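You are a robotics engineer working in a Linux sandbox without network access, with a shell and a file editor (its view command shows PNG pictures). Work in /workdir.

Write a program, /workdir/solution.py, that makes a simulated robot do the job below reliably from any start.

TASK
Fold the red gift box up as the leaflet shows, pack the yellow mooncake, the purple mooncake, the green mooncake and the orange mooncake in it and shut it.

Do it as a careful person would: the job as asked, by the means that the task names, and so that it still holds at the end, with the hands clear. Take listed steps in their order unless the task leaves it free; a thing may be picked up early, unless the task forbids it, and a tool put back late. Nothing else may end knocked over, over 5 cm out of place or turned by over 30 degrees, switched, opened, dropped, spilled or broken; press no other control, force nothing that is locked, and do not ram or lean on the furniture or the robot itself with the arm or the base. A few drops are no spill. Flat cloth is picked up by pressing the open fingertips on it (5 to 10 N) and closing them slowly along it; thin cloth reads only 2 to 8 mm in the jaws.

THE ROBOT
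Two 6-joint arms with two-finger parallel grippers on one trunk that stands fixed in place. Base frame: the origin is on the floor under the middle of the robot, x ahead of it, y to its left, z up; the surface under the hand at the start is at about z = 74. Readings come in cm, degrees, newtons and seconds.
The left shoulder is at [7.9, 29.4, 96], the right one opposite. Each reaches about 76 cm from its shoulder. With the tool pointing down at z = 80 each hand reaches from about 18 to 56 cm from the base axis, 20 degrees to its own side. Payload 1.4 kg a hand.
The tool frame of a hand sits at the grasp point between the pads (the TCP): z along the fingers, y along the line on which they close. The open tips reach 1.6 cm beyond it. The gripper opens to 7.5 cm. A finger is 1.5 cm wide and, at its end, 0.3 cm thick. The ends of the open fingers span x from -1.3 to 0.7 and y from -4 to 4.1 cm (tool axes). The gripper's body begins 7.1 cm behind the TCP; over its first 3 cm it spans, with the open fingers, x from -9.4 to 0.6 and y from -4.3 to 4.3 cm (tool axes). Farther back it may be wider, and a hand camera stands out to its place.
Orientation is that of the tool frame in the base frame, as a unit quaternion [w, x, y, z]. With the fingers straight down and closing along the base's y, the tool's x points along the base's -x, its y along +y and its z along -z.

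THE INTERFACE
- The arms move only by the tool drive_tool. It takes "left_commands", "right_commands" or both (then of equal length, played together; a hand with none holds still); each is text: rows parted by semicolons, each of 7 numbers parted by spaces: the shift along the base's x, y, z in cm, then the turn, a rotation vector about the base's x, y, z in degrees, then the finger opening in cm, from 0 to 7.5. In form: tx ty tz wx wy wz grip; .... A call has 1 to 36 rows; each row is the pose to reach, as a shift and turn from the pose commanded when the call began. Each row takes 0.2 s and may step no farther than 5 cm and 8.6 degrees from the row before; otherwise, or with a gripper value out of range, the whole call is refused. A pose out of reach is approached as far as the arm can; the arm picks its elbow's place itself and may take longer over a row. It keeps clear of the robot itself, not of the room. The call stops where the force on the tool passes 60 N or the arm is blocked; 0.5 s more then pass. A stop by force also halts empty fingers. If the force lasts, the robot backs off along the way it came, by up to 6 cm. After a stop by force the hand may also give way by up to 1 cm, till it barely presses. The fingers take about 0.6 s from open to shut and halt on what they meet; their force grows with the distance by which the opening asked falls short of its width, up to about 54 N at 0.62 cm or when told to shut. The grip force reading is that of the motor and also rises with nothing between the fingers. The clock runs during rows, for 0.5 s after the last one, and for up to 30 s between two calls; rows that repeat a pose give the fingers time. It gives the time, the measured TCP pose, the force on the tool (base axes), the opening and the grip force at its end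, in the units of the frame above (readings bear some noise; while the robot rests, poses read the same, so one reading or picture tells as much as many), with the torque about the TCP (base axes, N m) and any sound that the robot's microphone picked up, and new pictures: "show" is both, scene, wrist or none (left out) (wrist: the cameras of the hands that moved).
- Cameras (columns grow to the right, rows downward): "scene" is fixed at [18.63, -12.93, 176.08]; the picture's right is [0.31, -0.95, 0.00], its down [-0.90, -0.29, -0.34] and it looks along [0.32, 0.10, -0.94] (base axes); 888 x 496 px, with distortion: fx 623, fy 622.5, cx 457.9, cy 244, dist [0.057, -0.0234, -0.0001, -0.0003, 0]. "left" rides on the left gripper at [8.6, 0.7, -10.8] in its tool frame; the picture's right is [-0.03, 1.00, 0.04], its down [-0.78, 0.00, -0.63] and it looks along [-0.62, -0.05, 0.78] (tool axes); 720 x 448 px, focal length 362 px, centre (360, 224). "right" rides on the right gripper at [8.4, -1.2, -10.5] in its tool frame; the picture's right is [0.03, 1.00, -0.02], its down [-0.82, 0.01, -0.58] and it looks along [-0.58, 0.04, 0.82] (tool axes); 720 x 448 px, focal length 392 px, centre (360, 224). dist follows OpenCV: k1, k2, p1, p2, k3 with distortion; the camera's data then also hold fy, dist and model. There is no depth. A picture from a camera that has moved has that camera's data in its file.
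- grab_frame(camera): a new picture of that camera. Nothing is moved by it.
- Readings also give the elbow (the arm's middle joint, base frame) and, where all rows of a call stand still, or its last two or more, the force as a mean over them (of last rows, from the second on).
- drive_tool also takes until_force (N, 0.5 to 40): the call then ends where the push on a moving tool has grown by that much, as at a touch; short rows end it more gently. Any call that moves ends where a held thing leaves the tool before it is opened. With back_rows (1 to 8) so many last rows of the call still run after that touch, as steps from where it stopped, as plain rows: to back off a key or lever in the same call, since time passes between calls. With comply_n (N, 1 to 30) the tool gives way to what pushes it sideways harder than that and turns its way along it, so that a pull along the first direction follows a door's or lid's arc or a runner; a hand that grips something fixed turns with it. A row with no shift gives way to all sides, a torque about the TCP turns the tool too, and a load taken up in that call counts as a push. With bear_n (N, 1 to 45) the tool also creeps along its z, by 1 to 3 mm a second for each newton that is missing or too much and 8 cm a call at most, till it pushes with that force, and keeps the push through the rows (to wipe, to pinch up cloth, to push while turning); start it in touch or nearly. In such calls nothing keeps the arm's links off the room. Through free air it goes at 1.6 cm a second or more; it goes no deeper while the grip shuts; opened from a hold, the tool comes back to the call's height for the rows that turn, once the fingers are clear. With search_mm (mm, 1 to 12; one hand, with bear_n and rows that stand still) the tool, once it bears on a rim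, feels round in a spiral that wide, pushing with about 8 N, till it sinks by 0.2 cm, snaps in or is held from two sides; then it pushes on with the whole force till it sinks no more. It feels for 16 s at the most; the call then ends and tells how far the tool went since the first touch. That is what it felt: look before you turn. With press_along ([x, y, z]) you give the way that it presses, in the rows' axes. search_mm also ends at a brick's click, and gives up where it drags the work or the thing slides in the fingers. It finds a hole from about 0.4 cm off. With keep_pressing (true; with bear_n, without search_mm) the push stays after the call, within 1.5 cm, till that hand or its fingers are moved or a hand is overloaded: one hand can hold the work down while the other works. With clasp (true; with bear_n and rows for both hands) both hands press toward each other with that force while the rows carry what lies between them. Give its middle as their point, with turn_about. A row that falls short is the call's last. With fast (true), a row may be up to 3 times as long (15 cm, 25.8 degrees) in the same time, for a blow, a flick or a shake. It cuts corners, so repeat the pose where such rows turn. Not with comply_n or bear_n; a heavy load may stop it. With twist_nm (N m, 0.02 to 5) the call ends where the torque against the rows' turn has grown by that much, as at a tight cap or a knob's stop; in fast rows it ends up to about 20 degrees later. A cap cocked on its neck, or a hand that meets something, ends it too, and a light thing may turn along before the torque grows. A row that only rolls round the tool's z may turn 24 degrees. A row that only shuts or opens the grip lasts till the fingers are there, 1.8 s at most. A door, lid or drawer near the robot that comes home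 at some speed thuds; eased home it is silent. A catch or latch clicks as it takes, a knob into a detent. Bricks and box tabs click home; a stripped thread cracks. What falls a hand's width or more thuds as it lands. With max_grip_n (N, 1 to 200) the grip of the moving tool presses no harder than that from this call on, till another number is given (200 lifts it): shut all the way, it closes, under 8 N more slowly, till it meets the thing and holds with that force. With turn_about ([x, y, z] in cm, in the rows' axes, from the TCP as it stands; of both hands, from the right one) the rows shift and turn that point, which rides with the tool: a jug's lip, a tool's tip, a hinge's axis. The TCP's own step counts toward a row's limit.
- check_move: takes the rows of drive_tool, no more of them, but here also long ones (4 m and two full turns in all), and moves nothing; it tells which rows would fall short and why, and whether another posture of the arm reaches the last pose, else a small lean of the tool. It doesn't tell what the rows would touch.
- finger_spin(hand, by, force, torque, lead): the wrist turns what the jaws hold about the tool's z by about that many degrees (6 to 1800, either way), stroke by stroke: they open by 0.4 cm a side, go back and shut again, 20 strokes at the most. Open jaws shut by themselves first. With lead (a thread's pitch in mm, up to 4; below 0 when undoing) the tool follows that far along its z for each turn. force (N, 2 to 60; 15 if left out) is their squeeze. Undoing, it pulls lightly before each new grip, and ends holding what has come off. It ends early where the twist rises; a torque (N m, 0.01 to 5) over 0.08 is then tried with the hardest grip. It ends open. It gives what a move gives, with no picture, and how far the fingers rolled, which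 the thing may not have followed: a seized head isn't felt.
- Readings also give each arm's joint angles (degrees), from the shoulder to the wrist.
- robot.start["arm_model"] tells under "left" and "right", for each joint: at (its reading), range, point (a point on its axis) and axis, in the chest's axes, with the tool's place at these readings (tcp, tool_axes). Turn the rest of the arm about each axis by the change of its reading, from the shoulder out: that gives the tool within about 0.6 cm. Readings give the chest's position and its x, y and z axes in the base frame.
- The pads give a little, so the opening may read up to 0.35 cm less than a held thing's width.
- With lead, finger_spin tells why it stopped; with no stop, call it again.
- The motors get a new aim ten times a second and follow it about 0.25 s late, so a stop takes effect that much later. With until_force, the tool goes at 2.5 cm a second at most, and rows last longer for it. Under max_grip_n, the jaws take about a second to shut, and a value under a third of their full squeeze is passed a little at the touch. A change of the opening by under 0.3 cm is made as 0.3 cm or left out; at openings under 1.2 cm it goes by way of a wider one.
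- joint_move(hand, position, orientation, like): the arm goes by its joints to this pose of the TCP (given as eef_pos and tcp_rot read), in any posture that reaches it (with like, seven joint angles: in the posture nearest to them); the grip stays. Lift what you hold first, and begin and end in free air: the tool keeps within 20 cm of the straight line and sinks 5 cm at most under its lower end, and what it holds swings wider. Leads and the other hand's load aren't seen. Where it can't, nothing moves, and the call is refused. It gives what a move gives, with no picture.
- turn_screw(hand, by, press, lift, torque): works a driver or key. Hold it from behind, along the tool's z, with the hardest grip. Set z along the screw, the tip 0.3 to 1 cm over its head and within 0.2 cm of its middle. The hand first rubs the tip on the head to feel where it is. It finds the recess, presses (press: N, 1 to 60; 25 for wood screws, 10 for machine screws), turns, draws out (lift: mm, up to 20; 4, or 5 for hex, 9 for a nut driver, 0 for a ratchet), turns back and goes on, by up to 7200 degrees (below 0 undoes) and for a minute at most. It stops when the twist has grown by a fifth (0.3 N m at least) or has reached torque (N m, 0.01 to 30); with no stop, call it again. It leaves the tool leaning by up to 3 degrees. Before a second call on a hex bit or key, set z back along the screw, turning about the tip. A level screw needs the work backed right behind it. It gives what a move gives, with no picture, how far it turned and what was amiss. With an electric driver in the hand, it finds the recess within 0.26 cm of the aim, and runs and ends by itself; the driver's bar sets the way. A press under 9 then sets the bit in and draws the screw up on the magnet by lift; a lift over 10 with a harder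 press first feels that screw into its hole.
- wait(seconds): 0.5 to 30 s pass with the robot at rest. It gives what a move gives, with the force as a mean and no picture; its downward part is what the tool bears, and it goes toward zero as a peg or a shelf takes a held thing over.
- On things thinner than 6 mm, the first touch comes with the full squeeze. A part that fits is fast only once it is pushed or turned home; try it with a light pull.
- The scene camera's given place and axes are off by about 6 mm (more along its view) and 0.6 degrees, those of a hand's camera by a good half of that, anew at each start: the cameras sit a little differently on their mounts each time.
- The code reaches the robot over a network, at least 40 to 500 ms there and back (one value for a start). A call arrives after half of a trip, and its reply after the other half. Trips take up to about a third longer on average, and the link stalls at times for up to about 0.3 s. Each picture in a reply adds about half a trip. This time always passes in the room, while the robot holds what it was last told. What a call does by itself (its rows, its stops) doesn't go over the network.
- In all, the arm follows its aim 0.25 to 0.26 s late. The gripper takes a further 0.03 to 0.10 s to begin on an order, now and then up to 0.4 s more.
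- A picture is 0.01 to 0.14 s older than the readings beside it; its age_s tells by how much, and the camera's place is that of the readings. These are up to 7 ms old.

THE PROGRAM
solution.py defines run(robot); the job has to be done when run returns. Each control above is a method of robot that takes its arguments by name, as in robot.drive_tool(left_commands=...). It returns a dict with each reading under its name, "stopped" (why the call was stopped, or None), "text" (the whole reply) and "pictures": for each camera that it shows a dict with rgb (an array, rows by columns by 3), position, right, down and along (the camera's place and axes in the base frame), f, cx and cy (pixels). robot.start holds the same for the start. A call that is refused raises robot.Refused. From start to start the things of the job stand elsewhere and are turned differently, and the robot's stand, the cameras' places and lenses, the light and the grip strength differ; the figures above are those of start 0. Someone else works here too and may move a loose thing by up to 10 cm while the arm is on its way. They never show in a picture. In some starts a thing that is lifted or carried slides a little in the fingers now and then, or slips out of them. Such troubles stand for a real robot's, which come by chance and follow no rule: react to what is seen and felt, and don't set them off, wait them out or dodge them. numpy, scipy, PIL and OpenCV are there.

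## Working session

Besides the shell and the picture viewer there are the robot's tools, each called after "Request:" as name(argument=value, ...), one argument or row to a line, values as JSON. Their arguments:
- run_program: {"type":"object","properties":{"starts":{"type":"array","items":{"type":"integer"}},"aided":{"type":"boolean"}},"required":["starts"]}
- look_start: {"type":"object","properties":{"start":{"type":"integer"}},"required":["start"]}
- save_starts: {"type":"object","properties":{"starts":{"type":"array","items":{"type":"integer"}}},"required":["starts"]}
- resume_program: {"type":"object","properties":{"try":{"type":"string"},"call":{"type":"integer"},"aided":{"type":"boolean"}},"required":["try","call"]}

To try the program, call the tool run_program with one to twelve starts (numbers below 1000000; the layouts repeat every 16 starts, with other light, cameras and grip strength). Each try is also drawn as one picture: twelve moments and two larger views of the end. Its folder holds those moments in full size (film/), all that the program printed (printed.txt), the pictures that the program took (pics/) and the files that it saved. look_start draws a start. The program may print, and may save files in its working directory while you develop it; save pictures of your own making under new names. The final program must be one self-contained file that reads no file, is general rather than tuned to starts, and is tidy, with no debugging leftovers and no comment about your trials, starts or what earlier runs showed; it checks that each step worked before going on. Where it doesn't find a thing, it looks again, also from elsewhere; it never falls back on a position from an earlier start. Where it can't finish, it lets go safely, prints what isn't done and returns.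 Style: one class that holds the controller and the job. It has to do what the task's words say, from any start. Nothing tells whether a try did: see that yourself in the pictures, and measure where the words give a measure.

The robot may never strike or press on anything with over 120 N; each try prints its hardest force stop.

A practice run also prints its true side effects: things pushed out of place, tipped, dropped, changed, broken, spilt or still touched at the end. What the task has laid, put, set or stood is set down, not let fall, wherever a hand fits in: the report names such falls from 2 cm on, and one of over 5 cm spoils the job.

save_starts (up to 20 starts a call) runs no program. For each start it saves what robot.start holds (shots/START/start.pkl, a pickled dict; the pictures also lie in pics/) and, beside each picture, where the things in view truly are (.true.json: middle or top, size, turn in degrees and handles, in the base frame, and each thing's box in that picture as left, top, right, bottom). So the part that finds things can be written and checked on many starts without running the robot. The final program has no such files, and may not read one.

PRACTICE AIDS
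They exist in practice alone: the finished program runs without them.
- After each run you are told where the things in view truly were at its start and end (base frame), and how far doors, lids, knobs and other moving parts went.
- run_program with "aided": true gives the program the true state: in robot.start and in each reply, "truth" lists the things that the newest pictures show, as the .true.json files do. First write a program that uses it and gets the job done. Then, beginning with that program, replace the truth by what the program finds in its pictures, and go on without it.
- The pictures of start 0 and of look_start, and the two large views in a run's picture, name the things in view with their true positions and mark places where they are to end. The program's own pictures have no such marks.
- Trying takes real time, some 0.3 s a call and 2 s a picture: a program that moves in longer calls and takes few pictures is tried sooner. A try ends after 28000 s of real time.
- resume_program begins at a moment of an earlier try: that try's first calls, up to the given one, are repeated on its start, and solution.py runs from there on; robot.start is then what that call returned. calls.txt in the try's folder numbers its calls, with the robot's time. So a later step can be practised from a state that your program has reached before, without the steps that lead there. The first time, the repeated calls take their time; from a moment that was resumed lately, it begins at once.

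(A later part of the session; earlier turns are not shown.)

```bash
cd /workdir && cat src/c_move.py src/f_main.py
```

```text
    # ------------------------------------------------------------------------ moving

    def frame(self, hand, place=None):
        """Origin and axes in which a hand's waypoints are given; the right hand's are mirrored."""
        place = self.state if place is None else place
        return np.array(place[:3]), turn(Z * place[3]) * (1, SIDE[hand], 1)

    def tip(self, hand, motors=None, place=None):
        """Where the fingertips are, in the terms of the hand's waypoints."""
        origin, frame = self.frame(hand, place)
        at, axes = true_links(self.state, hand, self.motors(hand) if motors is None else motors)[3]
        return frame.T @ (at - origin), frame.T @ axes * (1, SIDE[hand], 1)

    def solve(self, hand, way, place=None):
        """The motor angles that truly bring the fingertips to a waypoint."""
        origin, frame = self.frame(hand, place)
        error, foot = self.state[ARM[hand]], shoulder(hand)
        base = turn(error[3:6])
        at = foot + base.T @ (origin + frame @ way.at - foot - error[:3])
        axes = base.T @ (frame @ way.axes * (1, SIDE[hand], 1)) @ turn(-error[12:])
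        return solve_arm(hand, at, axes, error[6:12])

    def clearance(self, hand, motors, grip, obstacles, bare=0):
        """The arm's gaps to the cakes and the other arm, the box, the table, the trunk and the leaflet.

        The last `bare` cm of the fingers may touch the box and the table."""
        card, spheres = obstacles
        body = self.body(hand, motors, grip)
        at, radius = body[:, :3], body[:, 3]
        counts = np.r_[np.tile(-FINGER[:, 2] > bare, 2), np.ones(len(body) - 2 * len(FINGER), bool)]
        x, y, z = ((at - self.leaflet[:3]) @ turn(Z * self.leaflet[3])).T
        stand = np.c_[z * sin(LEAFLET_LEAN) - x * cos(LEAFLET_LEAN), np.abs(y) - LEAFLET_HALF,
                      z - LEAFLET_LENGTH * cos(LEAFLET_LEAN)] - 1
        gaps = [(cdist(at, spheres[:, :3]) - spheres[:, 3]).min(1) - radius,
                (card.query(at, distance_upper_bound=12)[0] - radius - CARD)[counts],
                (at[:, 2] - radius - self.state[2])[counts]]
        for outside in (np.maximum(TRUNK[0] - at, at - TRUNK[1]), stand):
            gaps.append(np.linalg.norm(np.maximum(outside, 0), axis=1) + np.minimum(outside.max(1), 0) - radius)
        gaps[3] = np.r_[gaps[3], (np.linalg.norm(at - shoulder(hand) + 2 * Z, axis=1) - radius - 7)[:-len(UPPER_LINK)]]
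        return np.array([gap.min() for gap in gaps])

    def bent(self, angles):
        """The estimate with some creases at other angles."""
        state = self.state.copy()
        for name, angle in (angles or {}).items():
            state[CREASE[name]] = angle
        return state

    def obstacles(self, hand, angles=None):
        turns, shifts = panel_frames(self.bent(angles))
        card = np.einsum('pij,pj->pi', turns[FACES[0], :, :2], FACES[1]) + shifts[FACES[0]]
        return cKDTree(card), np.vstack([self.body(OTHER[hand]), self.cake_spheres()])

    def room(self, hand, way, obstacles, bare=0, place=None):
        """How freely a hand takes a pose: its least gap, less what it misses the pose by."""
        motors = self.solve(hand, way, place)
        at, axes = self.tip(hand, motors, place)
        miss = 3 * np.linalg.norm(at - way.at) + np.linalg.norm(turn_of(axes @ way.axes.T)) / 5
        return min(self.clearance(hand, motors, way.grip, obstacles, bare).min(), 2) - miss

    def roomiest(self, hand, ways, bare=0, place=None, angles=None):
        """The first of the poses that leave the most room."""
        obstacles = self.obstacles(hand, angles)
        return max(ways, key=lambda way: round(self.room(hand, way, obstacles, bare, place), 1))

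    def command(self, hand, motors, push):
        """The pose to ask for: beyond the wanted one by what the soft joints stick, sag and bend."""
        slope = jacobian(hand, motors)
        friction = np.array([.3, .3 + .024 * np.linalg.norm(slope[:2, 0]), .9, 1.05, .85, 1])
        arm = links(hand, motors)[3][1] @ self.contact[hand]
        bent = np.degrees(slope.T @ np.r_[push + .6 * Z, np.cross(arm, push * Z)] / 100 / STIFFNESS)
        aim = motors + friction * self.drag[hand] + bent + self.trim[hand]
        tip, axes = links(hand, np.clip(aim, LOWEST - 2, HIGHEST + 2))[3]
        return tip - TCP_TO_TIP * axes[:, 2], axes

    def drive(self, hand, poses, **options):
        """One call through as many of the poses as it takes; tells how many are done and why it ended early."""
        origin, axes = self.commanded[hand]
        path, (at, spin) = [], self.commanded[hand]
        for i, (goal, goal_spin, grip) in enumerate(poses[:36]):
            shift, swing = goal - at, turn_of(goal_spin @ spin.T)
            count = 1 + int(max(np.linalg.norm(shift) / 4.8, np.linalg.norm(swing) / 8.4))
            path += [(at + shift * t, turn(swing * t) @ spin, grip, int(i + t)) for t in np.arange(1, count + 1) / count]
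            at, spin = goal, goal_spin
        path = path[:36]
        text = ';'.join(' '.join(f'{number:.3f}' for number in (*(at - origin), *turn_of(spin @ axes.T), grip))
                        for at, spin, grip, _ in path)
        self.take(self.robot.drive_tool(**{hand + '_commands': text}, **options))
        why = self.reading['stopped'] or ''.join(self.reading[key] for key in self.reading if 'out of reach' in key)
        if not why:
            self.commanded[hand] = path[-1][:2]
            return path[-1][3], ''
        for halted in SIDE if self.reading['stopped'] else [hand]:
            self.commanded[halted] = self.read_tcp(halted)
            self.adrift.add(halted)
        row = re.search(r'row (\d+)', why)
        return path[min(int(row[1]), len(path)) - 1][3] if row else 0, why

    def play(self, hand, rows, **options):
        """Drives a hand through rows of motor angles, opening and push (base axes)."""
        poses = []
        for motors, grip, push in rows:
            self.drag[hand] = np.clip(self.drag[hand] + (motors - self.aim[hand]) / .4, -1, 1)
            self.aim[hand], self.grip[hand], self.push[hand] = motors, grip, push
            poses.append((*self.command(hand, motors, push), grip))
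        stops = 0
        while poses:
            done, why = self.drive(hand, poses, **options)
            poses, stops = poses[done:], stops + bool(why)
            if stops > 3 or (self.reading['stopped'] and 'left the tool' not in why):
                self.aim[hand], self.push[hand] = self.motors(hand), np.zeros(3)
                raise Unfinished(f'the {hand} hand was stopped: {why}')
            if self.reading['stopped']:
                other = OTHER[hand]
                self.drive(other, [(*self.command(other, self.aim[other], self.push[other]), self.grip[other])])

    def settle(self, hand):
        """Takes up, in free air, what the joints have stayed off their aim."""
        for _ in range(4):
            miss = self.aim[hand] - self.motors(hand)
            if np.linalg.norm(jacobian(hand, self.aim[hand])[:3] @ np.radians(miss)) < .12:
                break
            drag = np.where(np.abs(miss) > .12, np.sign(miss), self.drag[hand])
            self.trim[hand] += np.clip(miss, -1, 1) * np.where(drag * self.drag[hand] > .6, .6, -.4)
            self.drag[hand] = np.where(drag * self.drag[hand] > .6, self.drag[hand], .8 * drag)
            self.play(hand, [(self.aim[hand], self.grip[hand], self.push[hand])])

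    def regain(self, hand):
        """After a stop the robot's commanded pose is unknown; a move by the joints sets it anew."""
        at, axes = self.command(hand, self.aim[hand], np.zeros(3))
        x, y, z, w = Rotation.from_matrix(axes).as_quat()
        self.reading = self.robot.joint_move(hand=hand, position=at.tolist(), orientation=[w, x, y, z],
                                             like=self.reading[hand + '_joint angles'])
        self.commanded[hand] = at, axes
        self.adrift.discard(hand)

    def rows(self, hand, ways, speed=1.5, place=None):
        """Rows along straight lines through the waypoints, at `speed` cm a row."""
        frame = self.frame(hand, place)[1]
        last = Way(*self.tip(hand, self.aim[hand], place), self.grip[hand], frame.T @ self.push[hand])
        rows = []
        for way in ways:
            way = Way(*(old if new is None else np.asarray(new, float) for old, new in zip(last, way)))
            shift, spin, gain = way.at - last.at, turn_of(way.axes @ last.axes.T), way.push - last.push
            count = 1 + int(max(np.linalg.norm(shift) / speed, np.linalg.norm(spin) / 6,
                                np.linalg.norm(gain) / 3, abs(way.grip - last.grip) / 2 / speed))
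            for t in np.arange(1, count + 1) / count:
                motors = self.solve(hand, Way(last.at + shift * t, turn(spin * t) @ last.axes), place)
                rows.append((motors, last.grip + (way.grip - last.grip) * t, frame @ (last.push + gain * t)))
            last = way
        return rows

    def move(self, hand, *ways, speed=1.5, place=None, **options):
        self.play(hand, self.rows(hand, ways, speed, place), **options)

    def follow(self, hand, ways):
        """Pushes card along the waypoints, step by step, and harder by as much as the fingertips lag."""
        extra = 0
        for way in ways:
            along = way.push / (np.linalg.norm(way.push) + 1e-9)
            self.move(hand, way._replace(push=way.push + extra * along), speed=.7)
            slope = jacobian(hand, self.aim[hand])[:3].T @ self.frame(hand)[1] @ along
            lag = (self.tip(hand, self.aim[hand])[0] - self.tip(hand)[0]) @ along
            extra = np.clip(extra + .8 * lag / max(.3, (slope ** 2 / STIFFNESS).sum() / 100), -2, 5)

    def steer(self, hand, ways):
        """Like `follow`, for card that gives way in any direction."""
        extra = np.zeros(3)
        for way in ways:
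            self.move(hand, way._replace(push=way.push + extra), speed=.7)
            slope = jacobian(hand, self.aim[hand])[:3].T @ self.frame(hand)[1]
            lag = self.tip(hand, self.aim[hand])[0] - self.tip(hand)[0]
            extra += .8 * np.linalg.solve(slope.T / STIFFNESS @ slope / 100 + .2 * np.eye(3), lag)
            extra /= max(1, np.linalg.norm(extra) / 4)

    @staticmethod
    def sweep(hand, stops):
        """Evenly spaced motor angles through the stops."""
        path = []
        for a, b in zip(stops, stops[1:]):
            rate = jacobian(hand, (a + b) / 2) @ np.radians(b - a)
            count = 1 + int(max(np.linalg.norm(rate[:3]) / 2.5, np.degrees(np.linalg.norm(rate[3:])) / 7,
                                np.abs(b - a).max() / 8))
            path += list(np.linspace(a, b, count + 1)[1:])
        return path

    def route(self, hand, goal, grip):
        """Motor angles through free air to the goal, and the least gaps once the hand is under way."""
        obstacles = self.obstacles(hand)
        ends, grips = (self.aim[hand], goal), (self.grip[hand], grip)
        poses = [links(hand, end)[3] for end in ends]
        wanted = [min(2, self.clearance(hand, *end, obstacles).min()) for end in zip(ends, grips)]
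        chance = np.random.default_rng(0)
        best = None
        for attempt in range(60):
            lift = Z * (2 + attempt % 5 * 4) + chance.normal(size=(2, 3)) * min(attempt // 5 * 2, 7)
            vias = [solve_arm(hand, at + by, axes) for (at, axes), by in zip(poses, lift)] if attempt else []
            path = self.sweep(hand, [ends[0], *vias, ends[1]])
            path = [(motors, grips[2 * i + 2 > len(path)]) for i, motors in enumerate(path)]
            gaps = np.array([self.clearance(hand, *row, obstacles) for row in path])
            steps = np.arange(len(path))
            short = np.minimum(2, np.minimum(wanted[0] + .3 * steps, wanted[1] + .3 * steps[::-1])) - gaps.min(1)
            cost = (np.maximum(short, 0) ** 2).sum() + .02 * len(path)
            if best is None or cost < best[0]:
                best = cost, path, gaps[len(path) // 3:].min(0)
            if short.max() < .3:
                break
        return best[1:]

    def travel(self, hand, way, place=None):
        """Brings the hand to a waypoint, round whatever stands between; an idle other hand makes way."""
        if hand in self.holding:
            self.let_go(hand)
        grip, goal = self.grip[hand] if way.grip is None else way.grip, self.solve(hand, way, place)
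        self.idle.discard(hand)
        path, gaps = self.route(hand, goal, grip)
        if gaps[0] < 1.7 and OTHER[hand] in self.idle:
            self.park(OTHER[hand])
            path, gaps = self.route(hand, goal, grip)
        if gaps[[0, 2, 3]].min() < -1:
            raise Unfinished(f'the {hand} hand has no free way')
        self.trim[hand], self.contact[hand] = np.zeros(6), np.zeros(3)
        self.play(hand, [(*row, np.zeros(3)) for row in path])
        if hand in self.adrift:
            self.regain(hand)

    # ------------------------------------------------------------------------ the job

    def until(self, aim, done, action, tries=3):
        """Repeats an action until its aim is met; after a mishap the hands let go and the box is found anew."""
        for _ in range(tries):
            if done():
                return
            try:
                action()
            except Unfinished as trouble:
                print(f'Trying again to {aim}, as {trouble}.')
                self.clear_hands()
                self.refind()
                self.inspect(self.first, 'back wall')
        if not done():
            raise Unfinished(f'I could not {aim}')

    def clear_hands(self):
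        for hand in SIDE:
            if hand in self.carried:
                self.put(hand, *self.carried[hand][1:], 4)
            if hand not in self.idle:
                self.let_go(hand)
        for hand in SIDE:
            self.park(hand)

    def release(self):
        for hand in list(self.holding):
            self.let_go(hand)

    def bend(self, panel, least, action):
        self.until('fold the ' + panel, lambda: self.angle(panel) > least, action)

    def bench(self, depth=19):
        """The place for the box at which both hands reach all round it, with so much room before the leaflet."""
        def cost(place):
            corners = self.on_table(place[:3] + spots @ turn(Z * place[3])[:, :2].T)[:, 0]
            return (np.sum(((place - (44, 0, place[2], 0)) / (2, 5, 1, 7)) ** 2) + np.linalg.norm(place[:2] - self.state[:2]) / 5
                    + max(0, self.table_front - corners.min()) ** 2 / 4 + max(0, corners.max()) ** 2 * 2)

        def cramp(place):
            gaps = [self.clearance(hand, self.solve(hand, way, place), 0, obstacles)[-1] for hand in SIDE for way in behind]
            return cost(place) + (depth < 30) * max(0, .5 - min(gaps)) ** 2

        spots = np.array([(x, k * y) for x, y in ((-8, 10), (depth, 10)) for k in (1, -1)]
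                         + [(-2, 24 * k) for hand, k in SIDE.items() if self.angle(hand + ' inner wall') < 10])
        behind = Way(np.array([11, 17.2, 2]), tool(0, 0, 55)), Way(np.array([11, 13, 2]), tool(0, 0, 55))
        obstacles = self.obstacles('left')
        places = [np.array([x, y, self.state[2], heading]) for x in range(32, 49) for y in range(-12, 13, 2)
                  for heading in range(-15, 16, 3)]
        return min(sorted(places, key=cost)[:400], key=cramp)

    def bring_to(self, place, slide, slack=1):
        self.until('slide the box into reach', lambda: (np.abs(self.state[:4] - place) / slack < (2, 3, 9, 7)).all(), slide)

    def make_room(self):
        for name in CAKE_HUES:
            self.locate(name)
        boxes = self.state[:4].copy(), self.bench()
        for name in sorted(self.cakes, key=lambda name: -self.clear_by(self.cakes[name], boxes)):
            self.set_aside(name, boxes)

    def fold_end_walls(self):
        self.expect()
        self.inspect(self.nearer_hand(self.state), 'back wall')
        if max(map(self.wing_room, SIDE)) < 4:
            place = self.bench(32)
            hand = max(SIDE, key=lambda hand: self.side_room(hand, place))
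            self.bring_to(place, lambda: self.drag_blank(hand, place), 2)
        hand = self.first = max(SIDE, key=self.wing_room)
        self.bend('back wall', 25, lambda: self.lift_back_wall(hand))
        for depth in (26, 19):
            place = self.bench(depth)
            self.bring_to(place, lambda: self.slide_blank(hand, place))
            self.bend('back wall', 50, lambda: self.push_back_wall(hand))
        self.bend('front wall', 70, lambda: self.push_front_wall('left'))

    def side_room(self, hand, place):
        obstacles = self.obstacles(hand)[0], np.zeros((1, 4))
        return sum(self.room(hand, self.on_side_flap(37, 3.6, 4), obstacles, 9, at) for at in (None, place))

    def wing_room(self, hand):
        obstacles = self.obstacles(hand)[0], np.array([[0, 0, 0, 0]])
        ways = [Way(np.array([20, 11, 0]), tool(0, 28, inward), 7) for inward in (5, -48)]
        ways += [self.on_wing(78 * t, 42, 1.8, 0, 95 * t) for t in (0, .5, 1)]
        return sum(self.room(hand, way, obstacles, 9) for way in ways)

    def fold_ears(self):
        for hand in SIDE:
            self.bend_side_flap(hand)
        for hand in (OTHER[self.first], self.first):
            for wall in END:
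                self.bend(f'{hand} {wall} ear', 75, lambda: self.fold_ear(hand, wall))

    def fold_side_walls(self):
        for hand in (self.first, OTHER[self.first]):
            self.until(f'lock the {hand} wall', lambda: hand + ' inner wall' in self.locked, lambda: self.fold_side(hand))
        self.let_go(self.first)
        self.slide_box(hand, self.bench())
        self.release()
        self.expect({'lid': 0}, spread=5)
        self.inspect(self.first, 'lid')

    def fold_side(self, hand):
        helper, wall = OTHER[hand], hand + ' outer wall'
        self.expect()
        self.inspect(hand, wall)
        self.bend(wall, 35, lambda: self.raise_side(hand))
        if hand == self.first:
            self.release()
        self.steady(hand, self.hold_wall if self.locked else self.hold_ear, wall)
        self.roll_side(hand)
        if hand == self.first:
            self.let_go(helper)
            self.expect({'back wall': 83}, 1, 3)
            self.inspect(helper, 'front wall')
            self.hold_front(helper, 0)
        self.latch(hand)
        if hand == self.first:
            self.let_go(helper)
            self.move(hand, Way(push=-18 * Z))

    def latch(self, hand):
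        if not self.seat_tabs(hand):
            raise Unfinished(f'the tabs of the {hand} wall did not click')
        angles = dict(zip([f'{hand} {name}' for name in (*SIDE_WALL, 'front ear', 'back ear')] + ['front wall'],
                          (89.6, 87, 93, 89.6, 89.6, 88)))
        self.locked |= set(angles)
        self.expect(angles, 1, 1)

    def pack_cakes(self):
        waiting = list(CAKE_HUES)
        for end, side in ((1, 1), (1, -1), (-1, 1), (-1, -1)):
            name = max(waiting, key=lambda name: side * np.sign(self.cakes[name][1]) * 50 + end * self.cakes[name][0])
            if not any(self.pack(name, end, side) for _ in range(4)):
                raise Unfinished(f'the {name} mooncake keeps slipping')
            waiting.remove(name)

    def fold_lid_flaps(self):
        self.bend('tuck flap', 48, lambda: self.twist('left', 'tuck flap', 116))
        for hand in SIDE:
            self.bend(hand + ' lid wing', 86, lambda: self.fold_wing(hand))
        self.release()

    def close_box(self):
        self.shut_lid('left')
        self.release()

    def run(self):
        steps = {'find the blank': self.survey, 'find the mooncakes and make room': self.make_room,
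                 'stand the front and back walls up': self.fold_end_walls, 'turn the ears in': self.fold_ears,
                 'roll the side walls over': self.fold_side_walls, 'pack the mooncakes': self.pack_cakes,
                 'fold the wings and the tuck': self.fold_lid_flaps, 'shut the lid': self.close_box}
        try:
            for aim, step in list(steps.items()):
                step()
                del steps[aim]
        except (Unfinished, self.robot.Refused) as trouble:
            print(f'Stopped, as {trouble}. Not done: {"; ".join(steps)}.')
        self.clear_hands()


def run(robot):
    GiftBoxJob(robot).run()
```

```bash
cd /workdir && head -c 29000 src/d_job.py
```

```text
    # ------------------------------------------------------------------------ handling

    def park(self, hand):
        self.travel(hand, Way((33, 34, 97), tool(0, 15), 7.5), WORLD)
        self.idle.add(hand)

    @staticmethod
    def gazing(axes, target, distance=30):
        """The waypoint from which the hand's camera has the target in clear view beside the open fingers."""
        return Way(target - axes @ (distance * np.array([-.42, 0, .9]) + (8.4, .8, -12.3)), axes, 7.5)

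    def survey(self):
        """Finds the blank and learns, by looking at it from several sides, where the hands truly are."""
        views = [self.view(camera, picture) for camera, picture in self.robot.start['pictures'].items()]
        self.find_blank(views, range(-180, 180, 3))
        self.observe(views=views)
        self.find_leaflet(views)
        self.park('right')
        seen = []
        for hand in SIDE:
            views = []
            for yaw, ahead, inward, distance in ((-10, 20, 25, 30), (-65, 25, 0, 30), (-30, 25, -15, 34), (15, 10, 25, 34)):
                self.travel(hand, self.gazing(tool(yaw - SIDE[hand] * self.state[3], ahead, inward), (5, 3, 0), distance))
                views.append(self.view(hand))
                self.observe(views=views[-1:])
            self.find_fingertips(views)
            self.travel(hand, Way((38, 30, 99), tool(-25, 30), 7.5), WORLD)
            seen.append(self.view(hand))
            self.park(hand)
        seen.append(self.view('scene'))
        if self.observe(views=seen[-1:]) < .5:
            raise Unfinished('the blank is not to be seen')
        self.find_leaflet(seen)
        self.table_front = self.on_table(self.obstacles('left')[0].data)[:, 0].min() - 1

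    def hold_down(self, hand, at, axes, grip, force):
        """Pins the card to the table."""
        spot = np.array([*at, CARD])
        self.travel(hand, Way(spot + 4 * Z, axes, grip))
        self.move(hand, Way(spot + Z), Way(spot), Way(), Way(push=-force * Z), speed=1)
        self.holding.add(hand)

    def hold_floor(self, hand, wall):
        """Pins the box by its floor, clear of the lid up to this angle of the back wall."""
        ways = [Way(np.array([x, 3, CARD]), tool(yaw, ahead, inward), 0) for x in (-1, -3) for ahead in (25, 35)
                for yaw, inward in ((-45, 0), (-15, 0), (-50, -15), (-75, -15), (-75, -28), (-100, -28), (-100, 0))]
        way = self.roomiest(hand, ways, 4.5, angles={'back wall': wall})
        self.hold_down(hand, way.at[:2], way.axes, way.grip, 24)

    def slide_box(self, hand, goal):
        """Slides the box, which the hand holds, over the table to a place."""
        start, way = self.state[:4].copy(), Way(*self.tip(hand, self.aim[hand]))
        held = self.tip(hand)[0]
        span = goal[:3] + turn(Z * goal[3]) @ way.at - start[:3] - turn(Z * start[3]) @ way.at
        places = np.linspace(start, goal, 3 + int(np.linalg.norm(span) / .8 + abs(goal[3] - start[3]) / 3))
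        self.play(hand, [(self.solve(hand, way, place), self.grip[hand], self.push[hand]) for place in places])
        self.state[:4] = goal + np.r_[(self.frame(hand, goal)[1] @ (self.tip(hand, place=goal)[0] - held))[:2], 0, 0]
        self.aim[hand] = self.motors(hand)
        self.expect(slide=2)

    def astride_flap(self, hand, flap, angle, grip=0, away=0):
        """The waypoint with the jaws astride a wing or the tuck of the raised lid."""
        x, y = (RIDGE + 2.2, 6.2) if flap == 'tuck flap' else (FLOOR_X + WALL + 4.5, LID_Y + 2.8)
        spin, shift = self.posed(hand, flap, {flap: angle})
        return Way(spin @ (x, y + away, CARD / 2) + shift, spin @ turn(Y * 90) @ tool(-90, 72), grip)

    def take_flap(self, hand, flap):
        self.travel(hand, self.astride_flap(hand, flap, self.angle(flap), 4, 6))
        self.move(hand, self.astride_flap(hand, flap, self.angle(flap), 4), speed=1)
        self.settle(hand)
        self.squeeze(hand, 50)

    def slide_blank(self, hand, goal):
        wing = hand + ' lid wing'
        self.park(OTHER[hand])
        self.take_flap(hand, wing)
        self.slide_box(hand, goal)
        self.move(hand, Way(grip=3), Way(), self.astride_flap(hand, wing, self.angle(wing), 3, 6))
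        self.inspect(hand, 'back wall')

    def let_go(self, hand):
        """Eases the push, opens the jaws a little and draws the hand up and back."""
        at, axes = self.tip(hand)
        opening = max(self.width(hand), min(self.width(hand) + 2, 2.6))
        self.holding.discard(hand)
        self.move(hand, Way(push=0 * Z), Way(grip=opening), Way(), Way(at - 3 * axes[:, 2] + 5 * Z))
        self.idle.add(hand)

    def lever(self, hand, panel, spot, length, axes):
        """Bends a flat flap up: one finger pins the card at the crease, the other's pad lifts the edge."""
        span = min(7.5, length + 1.6)
        edge = np.array([spot[0], spot[1] + length, 0])

        def tilted(angle, about, reach, **more):
            return Way(about + turn(X * angle) @ Y * reach, turn(X * angle) @ axes, **more)

        self.park(OTHER[hand])
        beside = tilted(-4.5, edge + .9 * Y, -span / 2, grip=span)
        self.travel(hand, beside._replace(at=beside.at + 4 * Z))
        self.move(hand, Way(beside.at + Z), speed=1)
        self.settle(hand)
        self.move(hand, Way(beside.at - .15 * Z), Way(), Way(push=-2 * Z), Way(beside.at + (0, -1.2, -.15), push=-2 * (Y + Z)), speed=.4)
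        edge[1] = self.tip(hand)[0][1] + span / 2
        self.move(hand, tilted(-4, edge, -span / 2, push=-5 * Z), Way(push=-26 * Z))
        for step in range(1, 5):
            span -= .31
            rows = self.rows(hand, [tilted(step - 4.4, edge, -span / 2)] * 3)
            self.play(hand, rows + [(rows[-1][0], span, rows[-1][2])] * 3, max_grip_n=10)
        span = self.width(hand)
        rows = self.rows(hand, [tilted(angle, edge - span * Y + CARD * Z, span / 2) for angle in np.r_[0:4:.5, 5:48:9j]])
        self.play(hand, [(motors, self.grip[hand], push) for motors, _, push in rows])
        self.dwell(3)
        self.play(hand, [(self.aim[hand], span, -2 * Z)] * 2)
        self.move(hand, Way(self.tip(hand)[0] + (.7, .7, 1), grip=7.5, push=0 * Z), Way(self.tip(hand)[0] + (1.5, 4, 5)))
        self.expect({panel: 18})
        self.inspect(hand, panel)

    def inspect(self, hand, *panels):
        """Looks at these panels, from further sides too while their creases stay in doubt."""
        spin, shift = self.posed(hand, panels[0], {})
        target = spin[:, :2] @ (PANELS[panels[0]].outline.mean(0) * (1, SIDE[hand])) + shift
        distance, aheads = 32, (15, 0, 30, 45, 60)
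        if target[2] > 6:
            target, distance, aheads = np.array([3, 1, min(target[2], 11)]), 37, (40, 25, 55)
        for yaw, inward in ((-60, 0), (-20, 20), (-95, 0)):
            self.travel(hand, self.roomiest(hand, [self.gazing(tool(yaw, ahead, inward), target, distance) for ahead in aheads]))
            self.idle.add(hand)
            if self.observe(hand, 'scene') < SURE:
                self.refind()
            elif all(self.doubt[CREASE[name], CREASE[name]] < 16 for name in panels):
                break

    def refind(self):
        """Searches for a box that is not as expected, and sets it down again if it has rocked back."""
        hands = [hand for hand in SIDE if hand in self.idle]
        for hand in hands:
            self.travel(hand, self.gazing(tool(-55, 25), (42, 0, TABLE), 42), WORLD)
            self.idle.add(hand)
        views, state, doubt, results = [self.view(camera) for camera in (*hands, 'scene')], self.state, self.doubt, []
        for rock in (0, self.angle('back wall')):
            self.state, self.doubt = np.r_[state[:ROCK], rock], doubt.copy()
            self.find_blank(views, state[3] + np.arange(-45, 46, 3))
            self.expect({name: self.angle(name) for name in CREASE if abs(self.angle(name)) > 8 and name not in self.locked})
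            results.append((self.observe(views=views), self.state, self.doubt))
        share, self.state, self.doubt = max(results, key=lambda result: result[0])
        if share < SURE:
            self.state, self.doubt = state, doubt
            raise Unfinished('the box is not to be made out')
        if self.state[ROCK] > 10:
            arc = [Way(FLOOR_X * X + turn(Y * rock) @ (-7, 3, CARD), tool(-70, 25, 15), 0)
                   for rock in np.linspace(self.state[ROCK] + 20, 0, 9)]
            self.travel('left', arc[0])
            self.move('left', *arc, speed=.6)
            self.state[ROCK] = 0
            self.let_go('left')
            self.expect(slide=2)

    def squeeze(self, hand, force, opening=0):
        self.play(hand, [(self.aim[hand], opening, self.push[hand])] * 5, max_grip_n=force)

    def dwell(self, seconds=5):
        """Gives a bent crease the time to set."""
        self.take(self.robot.wait(seconds=seconds))

    def posed(self, hand, panel, angles):
        """The turn and the shift of a panel at these crease angles, in the terms of the hand's waypoints."""
        mirror = np.array([1, SIDE[hand], 1])
        spin, shift = (part[NAMES.index(panel)] for part in panel_frames(np.r_[WORLD, self.bent(angles)[4:]]))
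        return mirror[:, None] * spin * mirror, shift * mirror

    def hooked(self, hand, panel, edge, angles, axes, force=0, gap=0, grip=2.5):
        """The waypoint at which the pad of the hindmost finger bears a panel's edge, and later its tip the face."""
        spin, shift = self.posed(hand, panel, angles)
        out = np.cross(Z, PANELS[panel].axis) * (1, SIDE[hand], 1)
        spoke, face = spin @ out, spin[:, 2]
        on_pad = spoke @ out > -axes[:, 2] @ out
        forward = -np.sign(axes[:, 1] @ out) * axes[:, 1]
        pad = np.cross(forward, np.cross(out, Z)) if on_pad else spoke
        depth = np.interp(spoke @ out, (.25, .7), (1.2, 2))
        at = spin @ (*edge, 0) + shift - depth * pad - (gap + .1) * face + forward * grip / 2
        return Way(at, axes, grip, (force * face - 2 * (spoke[2] < .6) * spoke) * (gap <= 0))

    def against(self, hand, panel, spot, angle, axes, gap=0):
        """The waypoint at which the shut fingers hold a panel at an angle, near a spot of its outside."""
        index, (_, pivot, hinge, outline) = NAMES.index(panel), PANELS[panel]
        mirror = np.array([1, SIDE[hand], 1])
        spin, shift = (part[index] for part in panel_frames(np.r_[WORLD, self.bent({panel: angle})[4:]]))
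        spin, spot = mirror[:, None] * spin, np.array([*spot, 0]) * mirror
        edges = FINGER_EDGES @ axes.T @ spin
        level = edges[FINGER_EDGES[:, 2] == 0]
        weights = np.exp(5 * level[:, 2])
        tip = spot - weights @ level / weights.sum()
        edges += tip
        over = (BOUNDS[index, :, :2] @ edges[:, :2].T < BOUNDS[index, :, 2:]).all(0)
        tip[2] -= edges[over, 2].max(initial=0) + gap
        strain = max(0, angle - max(self.angle(panel), set_after(angle))) * (gap <= 0)
        force = SPRING * np.ptp(outline @ hinge[:2]) * strain / np.cross(hinge, spot - pivot)[2]
        return Way(spin @ tip + shift * mirror, axes, 0, force * spin[:, 2])

    @staticmethod
    def spread(way, grip):
        """The waypoint with the jaws open and the inner finger where the shut ones were."""
        return way._replace(at=way.at + way.axes[:, 1] * grip / 2, grip=grip)

    @staticmethod
    def on_wing(lid, wing, out, grip, wall=None):
        """The waypoint with the jaws astride a wing, for these slopes of the lid, the wing and the back wall."""
        wall = lid if wall is None else wall
        rise, face = turn(-Y * lid)[:, ::2].T
        spoke, across = cos(wing) * Y + sin(wing) * face, sin(wing) * Y - cos(wing) * face
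        along = -cos(12) * spoke + sin(12) * rise
        at = ((FLOOR_X, LID_Y, CARD / 2) + turn(-Y * wall) @ X * WALL + 6.5 * rise + out * spoke
              - across * (grip - CARD) / 2)
        return Way(at, np.array([np.cross(across, along), across, along]).T, grip, face * wall / 30)

    def on_side_flap(self, slope, out, grip):
        way = self.on_wing(0, slope, out, grip)
        return way._replace(at=way.at + (-19, FLOOR_Y + WALL + WALL_TOP - LID_Y, 0))

    def bend_side_flap(self, hand):
        flap = hand + ' inner wall'
        self.bend(flap, 10, lambda: self.lever(hand, flap, (.3, FLOOR_Y + WALL + WALL_TOP), FLAP - WALL - WALL_TOP, tool(0, 25)))

    def drag_blank(self, hand, goal):
        """Draws the flat blank to a place by the end of a side flap."""
        self.bend_side_flap(hand)
        under = self.on_side_flap(37, 0, 4.5)
        self.travel(hand, under._replace(at=under.at + 8 * Y + 3 * Z))
        self.move(hand, Way(under.at + 7.5 * Y + .4 * Z), speed=.7)
        self.settle(hand)
        self.move(hand, Way(under.at + 3.8 * Y + .4 * Z), Way(self.on_side_flap(37, 0, 1.5).at + 3.6 * Y + .6 * Z, grip=1.5),
                  self.on_side_flap(37, 3.6, CARD), speed=.5)
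        self.squeeze(hand, 50)
        self.slide_box(hand, self.state[:4] - 2.5 * np.r_[turn(Z * self.leaflet[3]) @ X, 0])
        self.slide_box(hand, goal)
        self.move(hand, self.on_side_flap(37, 4, 2.5), Way(), Way(self.tip(hand)[0] + (0, 4, 1.5)))
        self.inspect(hand, 'back wall')

    def lift_back_wall(self, hand):
        """Lifts the lid, and the back wall with it, by one of its wings."""
        helper, wing = OTHER[hand], hand + ' lid wing'
        if self.angle(wing) < 15:
            self.lever(hand, wing, (20, LID_Y), WING, tool(0, 28))
        under = self.on_wing(0, 37, 0, 4.5)
        self.travel(hand, under._replace(at=under.at + 7.5 * Y + 3 * Z))
        self.hold_floor(helper, 90)
        self.move(hand, Way(under.at + 7 * Y + .4 * Z), Way(under.at + 4.5 * Y + .4 * Z),
                  self.on_wing(0, 37, 3.5, 4.5), self.on_wing(0, 40, 1.8, 3), self.on_wing(0, 42, 1.8, CARD), speed=.7)
        self.squeeze(hand, 25)
        for part in np.linspace(0, 1, 13)[1:].reshape(3, 4):
            self.move(hand, *(self.on_wing(78 * t, 42, 1.8, 0, 95 * t) for t in part), speed=1)
        self.dwell()
        self.move(hand, Way(grip=3, push=0 * Z), self.on_wing(50, 35, 2.5, 3)._replace(push=0 * Z), Way(self.on_wing(50, 30, 8, 3).at))
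        self.expect({wing: 25, 'back wall': 40})
        self.inspect(hand, 'back wall', wing)
        self.let_go(helper)

    def push_back_wall(self, hand, angle=112):
        """Reaches in behind the half-raised back wall and folds it beyond upright."""
        helper, start = OTHER[hand], self.angle('back wall')

        def behind(angle, gap=0):
            way = self.against(hand, 'back wall', (11.6, 7), angle, tool(0, 0, 60), gap=gap)
            return self.spread(way, 3 * (angle < 85 and not gap))

        entry = np.array([14, 8, 2.1]) if start < 45 else behind(start, 1.5).at
        self.hold_floor(helper, angle)
        self.travel(hand, Way(entry + (0, 10, 3), behind(0).axes, 3))
        self.move(hand, Way(entry + 8 * Y), Way(entry))
        self.move(hand, *map(behind, np.linspace(max(50, start), angle, 12)), speed=.7)
        self.dwell(8)
        self.move(hand, *(behind(a, .3) for a in np.linspace(angle, set_after(angle) - 10, 8)))
        self.move(hand, Way(self.tip(hand)[0] + (1, 11, 2)))
        self.expect({'back wall': set_after(angle)})
        self.inspect(hand, 'back wall')
        self.let_go(helper)

    def push_front_wall(self, hand):
        """Takes the edge of the front wall on a finger's pad and folds the wall over."""
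        helper, axes, pressing = OTHER[hand], tool(-90, 22, -30), tool(-90, 27, -5)

        def behind(angle, gap=0):
            force = min(angle / 17, 4.3)
            return self.hooked(hand, 'front wall', (-FLOOR_X - WALL, 3.5), {'front wall': angle}, axes, force, gap, 6 - min(angle, 60) / 60)

        def on_lid(drop):
            spin, shift = self.posed(helper, 'lid', {'back wall': self.angle('back wall') - drop})
            return Way(spin @ (15.5, 5, CARD + .2) + shift, tool(-70, 27, -12), 0)

        under = self.spread(Way(np.array([-FLOOR_X - WALL, 3.5, .8]), axes), 6)
        self.travel(hand, Way(under.at + (-1.2, 0, 3), axes, 6))
        self.move(hand, Way(under.at - 1.2 * X), speed=.7)
        self.settle(hand)
        self.travel(helper, on_lid(-15))
        self.move(helper, on_lid(0), on_lid(13), speed=.5)
        self.move(hand, Way(under.at + 2.2 * X), speed=.7)
        self.move(helper, on_lid(0), on_lid(-20), speed=.5)
        self.hold_down(helper, (3.8, 7), pressing, 3.5, 30)
        self.expect({'front wall': 20}, spread=5)
        self.observe(hand, helper, 'scene')
        self.follow(hand, map(behind, np.linspace(max(20, self.angle('front wall')), 137, 16)))
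        self.move(hand, behind(150)._replace(push=(12, 0, -33)))
        self.dwell(8)
        self.move(hand, *(behind(angle, .5) for angle in range(140, 70, -15)))
        self.move(hand, Way((-FLOOR_X - 2, 3.5, WALL - 1.5), tool(-90, 22), 7), Way((-FLOOR_X - 4.2, 3.5, WALL - 1.5)), speed=.7)
        self.move(hand, Way(self.tip(hand)[0] + (1, 0, 4)))
        self.expect({'front wall': 85, 'left front ear': -40, 'right front ear': -40})
        self.observe(hand, helper, 'scene')
        self.let_go(helper)

    def steady(self, hand, hold, panel):
        """Has the other hand take hold of the box, unless it has one, and looks how the panel lies then."""
        if OTHER[hand] not in self.holding:
            self.expect()
            self.inspect(hand, panel)
            hold(OTHER[hand])
            self.expect()
            self.inspect(hand, panel)

    def fold_ear(self, hand, wall, angle=150):
        """Turns an ear of a standing wall in, and so far beyond that it stays along the floor's edge."""
        ear, end, start = f'{hand} {wall} ear', END[wall], -48 * (wall == 'front')

        def behind(angle, gap=0):
            axes = tool(np.clip((angle - 35) / 2, 0, 50), 0, 55) if end > 0 else tool(-85, 48, np.interp(angle, (50, 140), (-22, 15)))
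            spot = 9.4 if end > 0 else -np.interp(angle, (0, 70), (8.1, 9.6))
            return self.against(hand, ear, (spot, EAR_Y + 4.2), angle, axes, gap)

        self.steady(hand, self.hold_front, ear)
        first = behind(start, 1.2)
        self.travel(hand, first._replace(at=first.at + (0, 4, 3)))
        self.move(hand, Way(first.at + ((0, 3.6, 0) if end > 0 else (-1, 5, 0))), first)
        self.follow(hand, map(behind, np.arange(angle, start + 10, -14)[::-1]))
        self.dwell()
        self.move(hand, *(behind(a, .3) for a in np.linspace(angle - 10, 60, 6)))
        self.move(hand, Way(self.tip(hand)[0] + (0, 2, 4)))
        self.expect({ear: set_after(angle)})
        self.inspect(hand, ear)

    def astride_ear(self, hand, wall, fold=90, grip=0):
        ear = hand + ' back ear'
        spin, shift = self.posed(hand, ear, {'back wall': wall, ear: fold})
        return Way(spin @ (9.5, EAR_Y + 3.5, CARD / 2) + shift, tool(0, wall - 44), grip)

    def hold_ear(self, hand):
        """Pinches the back wall's folded ear, the handle by which the wall is righted and the box held."""
        way = self.astride_ear(hand, self.angle('back wall'), self.angle(hand + ' back ear'), 3)
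        self.travel(hand, way._replace(at=way.at - 5.5 * way.axes[:, 2]))
        self.move(hand, way, speed=1)
        self.settle(hand)
        self.squeeze(hand, 50)
        self.holding.add(hand)
        self.lower_ear(hand, 72)

    def lower_ear(self, hand, wall):
        """Turns the back wall to an angle by the ear that the hand holds."""
        (at, axes), hinge, start = self.tip(hand), PANELS['back wall'].pivot, self.angle('back wall')
        for angle in np.linspace(start, wall, 3)[1:]:
            spin = turn(Y * (start - angle))
            self.move(hand, Way(hinge + spin @ (at - hinge), spin @ axes, 0, (30 - angle) / 7 * Z), speed=.5)
        self.expect({'back wall': wall, hand + ' back ear': 90}, 1, 5)

    def hold_front(self, hand, force=18):
        """Pins the box at the foot of the front wall, which the jaws hold a little short of upright."""
        def astride(angle, height, grip):
            spin, shift = self.posed(hand, 'front wall', {'front wall': angle})
            return Way(spin @ (-FLOOR_X - height, 4.8, CARD / 2) + shift, tool(-90, 20, angle - 90), grip)

        start = self.angle('front wall')
        self.travel(hand, astride(start, 8.5, 3.5))
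        self.move(hand, astride(start, 5, 3.5), astride(84, 2, 3), speed=1)
        self.settle(hand)
        self.move(hand, astride(84, 1.2, 1.5), speed=.5)
        self.squeeze(hand, 30)
        self.move(hand, astride(84, .3, 0), Way(push=-force * Z))
        self.holding.add(hand)
        self.expect({'front wall': 84}, 1, 3)

    def raise_side(self, hand):
        """Stands a side wall up by the edge of its inner half."""
        chain = [f'{hand} {name}' for name in SIDE_WALL]
        self.steady(hand, self.hold_wall if self.locked else self.hold_front, chain[2])
        start = [self.angle(name) for name in chain]

        def lifted(angle, gap=0):
            angles = dict(zip(chain, np.maximum(start, (angle, angle / 6, 20 * (angle > 5)))))
            return self.hooked(hand, chain[2], (-1, FLOOR_Y + FLAP), angles, tool(0, 22, 32), angle / 90, gap, 4)

        first = lifted(0)
        first.at[2] = max(first.at[2], 1.3)
        self.travel(hand, Way(first.at + (0, 2.2, 3), first.axes, first.grip))
        self.move(hand, Way(first.at + 2.2 * Y), speed=.7)
        self.settle(hand)
        self.move(hand, first, Way(), Way(), *map(lifted, range(10, 91, 10)), speed=.7)
        self.dwell()
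        self.move(hand, *(lifted(angle, .6) for angle in range(80, 39, -10)))
        self.move(hand, Way(self.tip(hand)[0] + (0, 2, 4)))
        self.expect({chain[0]: 55, chain[2]: 20})
        self.inspect(hand, chain[0], chain[2])

    def roll_side(self, hand):
        """Rolls a side wall's inner half over the ears with one finger while the other holds the outer half."""
        chain = [f'{hand} {name}' for name in SIDE_WALL]
        start = [self.angle(name) for name in chain]

        def rolled(outer, bend, lean, gap=0):
            top = max(bend / 3, bend - 90)
            spin, shift = self.posed(hand, chain[2], dict(zip(chain, (outer, top, bend - top))))
            at = spin @ (np.interp(bend, (30, 110), (.5, 2.8)), FLOOR_Y + FLAP - 1.5, -.2 - gap) + shift
            return self.spread(Way(at, tool(0, 45, lean), push=-3 * Z * (bend > 100)), (10.1 - at[1]) / cos(lean) if bend > 95 else 6)

        first = rolled(start[0], start[1] + start[2], 40, 1.5)
        self.travel(hand, first._replace(at=first.at + (0, 2, 2)))
        self.move(hand, first)
        self.settle(hand)
        self.move(hand, rolled(55, 15, 40), rolled(60, 20, 40), rolled(70, 25, 40), rolled(82, 28, 40), rolled(86, 50, 40), speed=.7)
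        for bend, lean in ((70, 36), (90, 30), (110, 24), (135, 18), (155, 10), (170, 0)):
            self.move(hand, rolled(88, bend, lean), speed=.5, max_grip_n=10)
            if bend == 110 and hand == self.first:
                self.lower_ear(OTHER[hand], 91)
        self.squeeze(hand, 10)
        self.squeeze(hand, 40)
        self.holding.add(hand)
        self.expect(dict(zip(chain, (90, 58, 122))), 1, 2)

    def seat_tabs(self, hand):
        """Presses the rolled wall down with the palm while the inner finger alone holds its tabs over the slots."""
        def bearing_down(force, outward=0, gap=0):
            axes = tool(0, 47) @ turn(-X * .7 * outward)
            return Way((-3.4, 9.4, WALL + 2 * CARD + gap) - axes @ HEEL, axes, 2.2, outward * Y - force * Z)

        self.clicks, self.contact[hand] = 0, HEEL
        self.move(OTHER[hand], Way(push=-20 * Z))
        for outward in (8, 10, 7, 11, 9):
            self.move(hand, bearing_down(0, outward, .7), Way(), Way(), Way(), speed=.4)
            for force in (6, 14, 22, 30):
                if not self.clicks:
                    self.move(hand, bearing_down(force, outward), speed=.4)
                    self.dwell(1.5)
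            if self.clicks:
                self.move(hand, bearing_down(34, 5))
                self.dwell(4)
            self.move(hand, bearing_down(15), bearing_down(0), bearing_down(0, 0, .6))
            self.squeeze(hand, 40)
            if self.clicks:
                break
        self.move(OTHER[hand], Way(push=0 * Z))
        return self.clicks > 0

    def hold_wall(self, hand):
        """Pins the finished tray by its side wall, in front of the wing."""
        way = Way(np.array([-1.5, EAR_Y, 3.9]), tool(0, 46), 3)
        self.travel(hand, way._replace(at=way.at + (-2, 0, 4.5)))
        self.move(hand, way, speed=1)
        self.settle(hand)
        self.squeeze(hand, 50)
        self.move(hand, Way(push=-16 * Z))
        self.holding.add(hand)

    def twist(self, hand, flap, most):
        """Pinches a flap of the upright lid and turns it over."""
        rest = set_after(most)
        self.steady(hand, self.hold_wall, 'lid')
        self.take_flap(hand, flap)
        self.move(hand, *(self.astride_flap(hand, flap, angle) for angle in np.linspace(self.angle(flap), most, 9)), speed=.7)
        self.dwell()
        self.move(hand, *(self.astride_flap(hand, flap, angle) for angle in np.linspace(most, rest, 4)))
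        self.move(hand, Way(grip=3), Way(), self.astride_flap(hand, flap, rest, 3, 6))
        self.expect({flap: rest})
        self.inspect(hand, flap, 'lid')

    def fold_wing(self, hand):
        """Turns a wing round onto the lid and presses it flat there, so that it springs back only to upright."""
        wing = hand + ' lid wing'
        self.bend(wing, 45, lambda: self.twist(hand, wing, 104))
        self.steady(hand, self.hold_wall, 'lid')
        spin, shift = self.posed(hand, 'lid', {})
        crease = spin @ (FLOOR_X + WALL + 4.8, LID_Y, 0) + shift

        def sweeping(before, beside, grip, push=(0, 0)):
            return self.spread(Way(crease + (-before, beside, 0), tool(-90, 71), push=-np.array([*push, 0])), grip)

        self.travel(hand, sweeping(3.3, 6.5, 5.2))
        self.move(hand, sweeping(3.3, 3, 5.2))
        self.follow(hand, [sweeping(3.7, 1, 5.2, (.8, 2.5)), sweeping(3.7, 0, 5.2, (.2, 3)),
                           sweeping(3.5, -1.3, 4.6, (0, 3)), sweeping(2.7, -2.4, 3, (0, 3))])
        self.move(hand, sweeping(1.2, -3.1, 1.3, (0, 1.5)), speed=.6, max_grip_n=50)
        self.dwell(10)
        self.move(hand, sweeping(3, -2.5, 4), sweeping(3.7, 0, 5), sweeping(3.7, 6, 5))
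        self.expect({wing: 100})
        self.inspect(hand, wing)

    def hold_rim(self, hand):
        """Pins the tray by the top of its side wall, from outside the sweep of the lid."""
        way = Way(np.array([-3.8, 9.45, WALL + .8]), tool(-90, 60), 3)
        self.travel(hand, way._replace(at=way.at + (0, 2, 3)))
        self.move(hand, Way(way.at + .7 * Z), speed=.7)
        self.settle(hand)
        self.move(hand, Way(way.at - .2 * Z), Way(), Way(push=-20 * Z), speed=.4)
        self.holding.add(hand)

    def astride_ridge(self, hand, lid, tuck, gap=0):
        """The waypoint with one fingertip on the tuck and, once the lid is low enough, the other on the lid."""
        angles, points, faces = {'lid': lid, 'tuck flap': tuck, 'back wall': 90}, [], []
        for panel, x in (('tuck flap', 3.2), ('lid', -2.3)):
            spin, shift = self.posed(hand, panel, angles)
            points.append(spin @ (RIDGE + x, -1, -.2) + shift)
            faces.append(spin[:, 2])
        span = points[1] - points[0]
        axes = tool(-90, np.interp(lid, (0, 45), (42, 20)), -max(-8, bearing(span[0], span[2])))
        way = Way(points[0] - gap * axes[:, 2], axes, push=(faces[0] * (tuck - 45) / 14 + faces[1] * lid / 30) * (gap <= 0))
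        return self.spread(way, np.linalg.norm(span))

    def shut_lid(self, hand):
        """Lowers the lid, bends the tuck in behind the front wall and presses the lid home."""
        def pressing(lid, force):
            spin, shift = self.posed(hand, 'lid', {'lid': lid, 'back wall': 90})
            return Way(spin @ (RIDGE - 2.3, -1, -.2) + shift - 2.3 * X, tool(-90, 20), 4.6, force * spin[:, 2])

        self.steady(hand, self.hold_rim, 'lid')
        lid, tuck = self.angle('lid'), self.angle('tuck flap')
        path = np.r_[np.linspace((lid, tuck), (52, 68), 8), np.linspace((52, 75), (55, 114), 7), np.linspace((57, 114), (71, 106), 6)]
        self.travel(hand, self.astride_ridge(hand, lid, tuck, 2))
        self.move(hand, self.astride_ridge(hand, lid, tuck, .2), speed=.6)
        self.steer(hand, (self.astride_ridge(hand, *angles) for angles in path))
        self.move(hand, pressing(72, 2), speed=.5)
        self.expect({'lid': 72, 'tuck flap': 101}, spread=8)
        self.observe(hand, OTHER[hand], 'scene')
        self.steer(hand, (pressing(lid, 3) for lid in (76, 81, 86, 90)))
        self.move(hand, pressing(91, 15))
        self.dwell(10)
        self.let_go(hand)
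        self.exp
```

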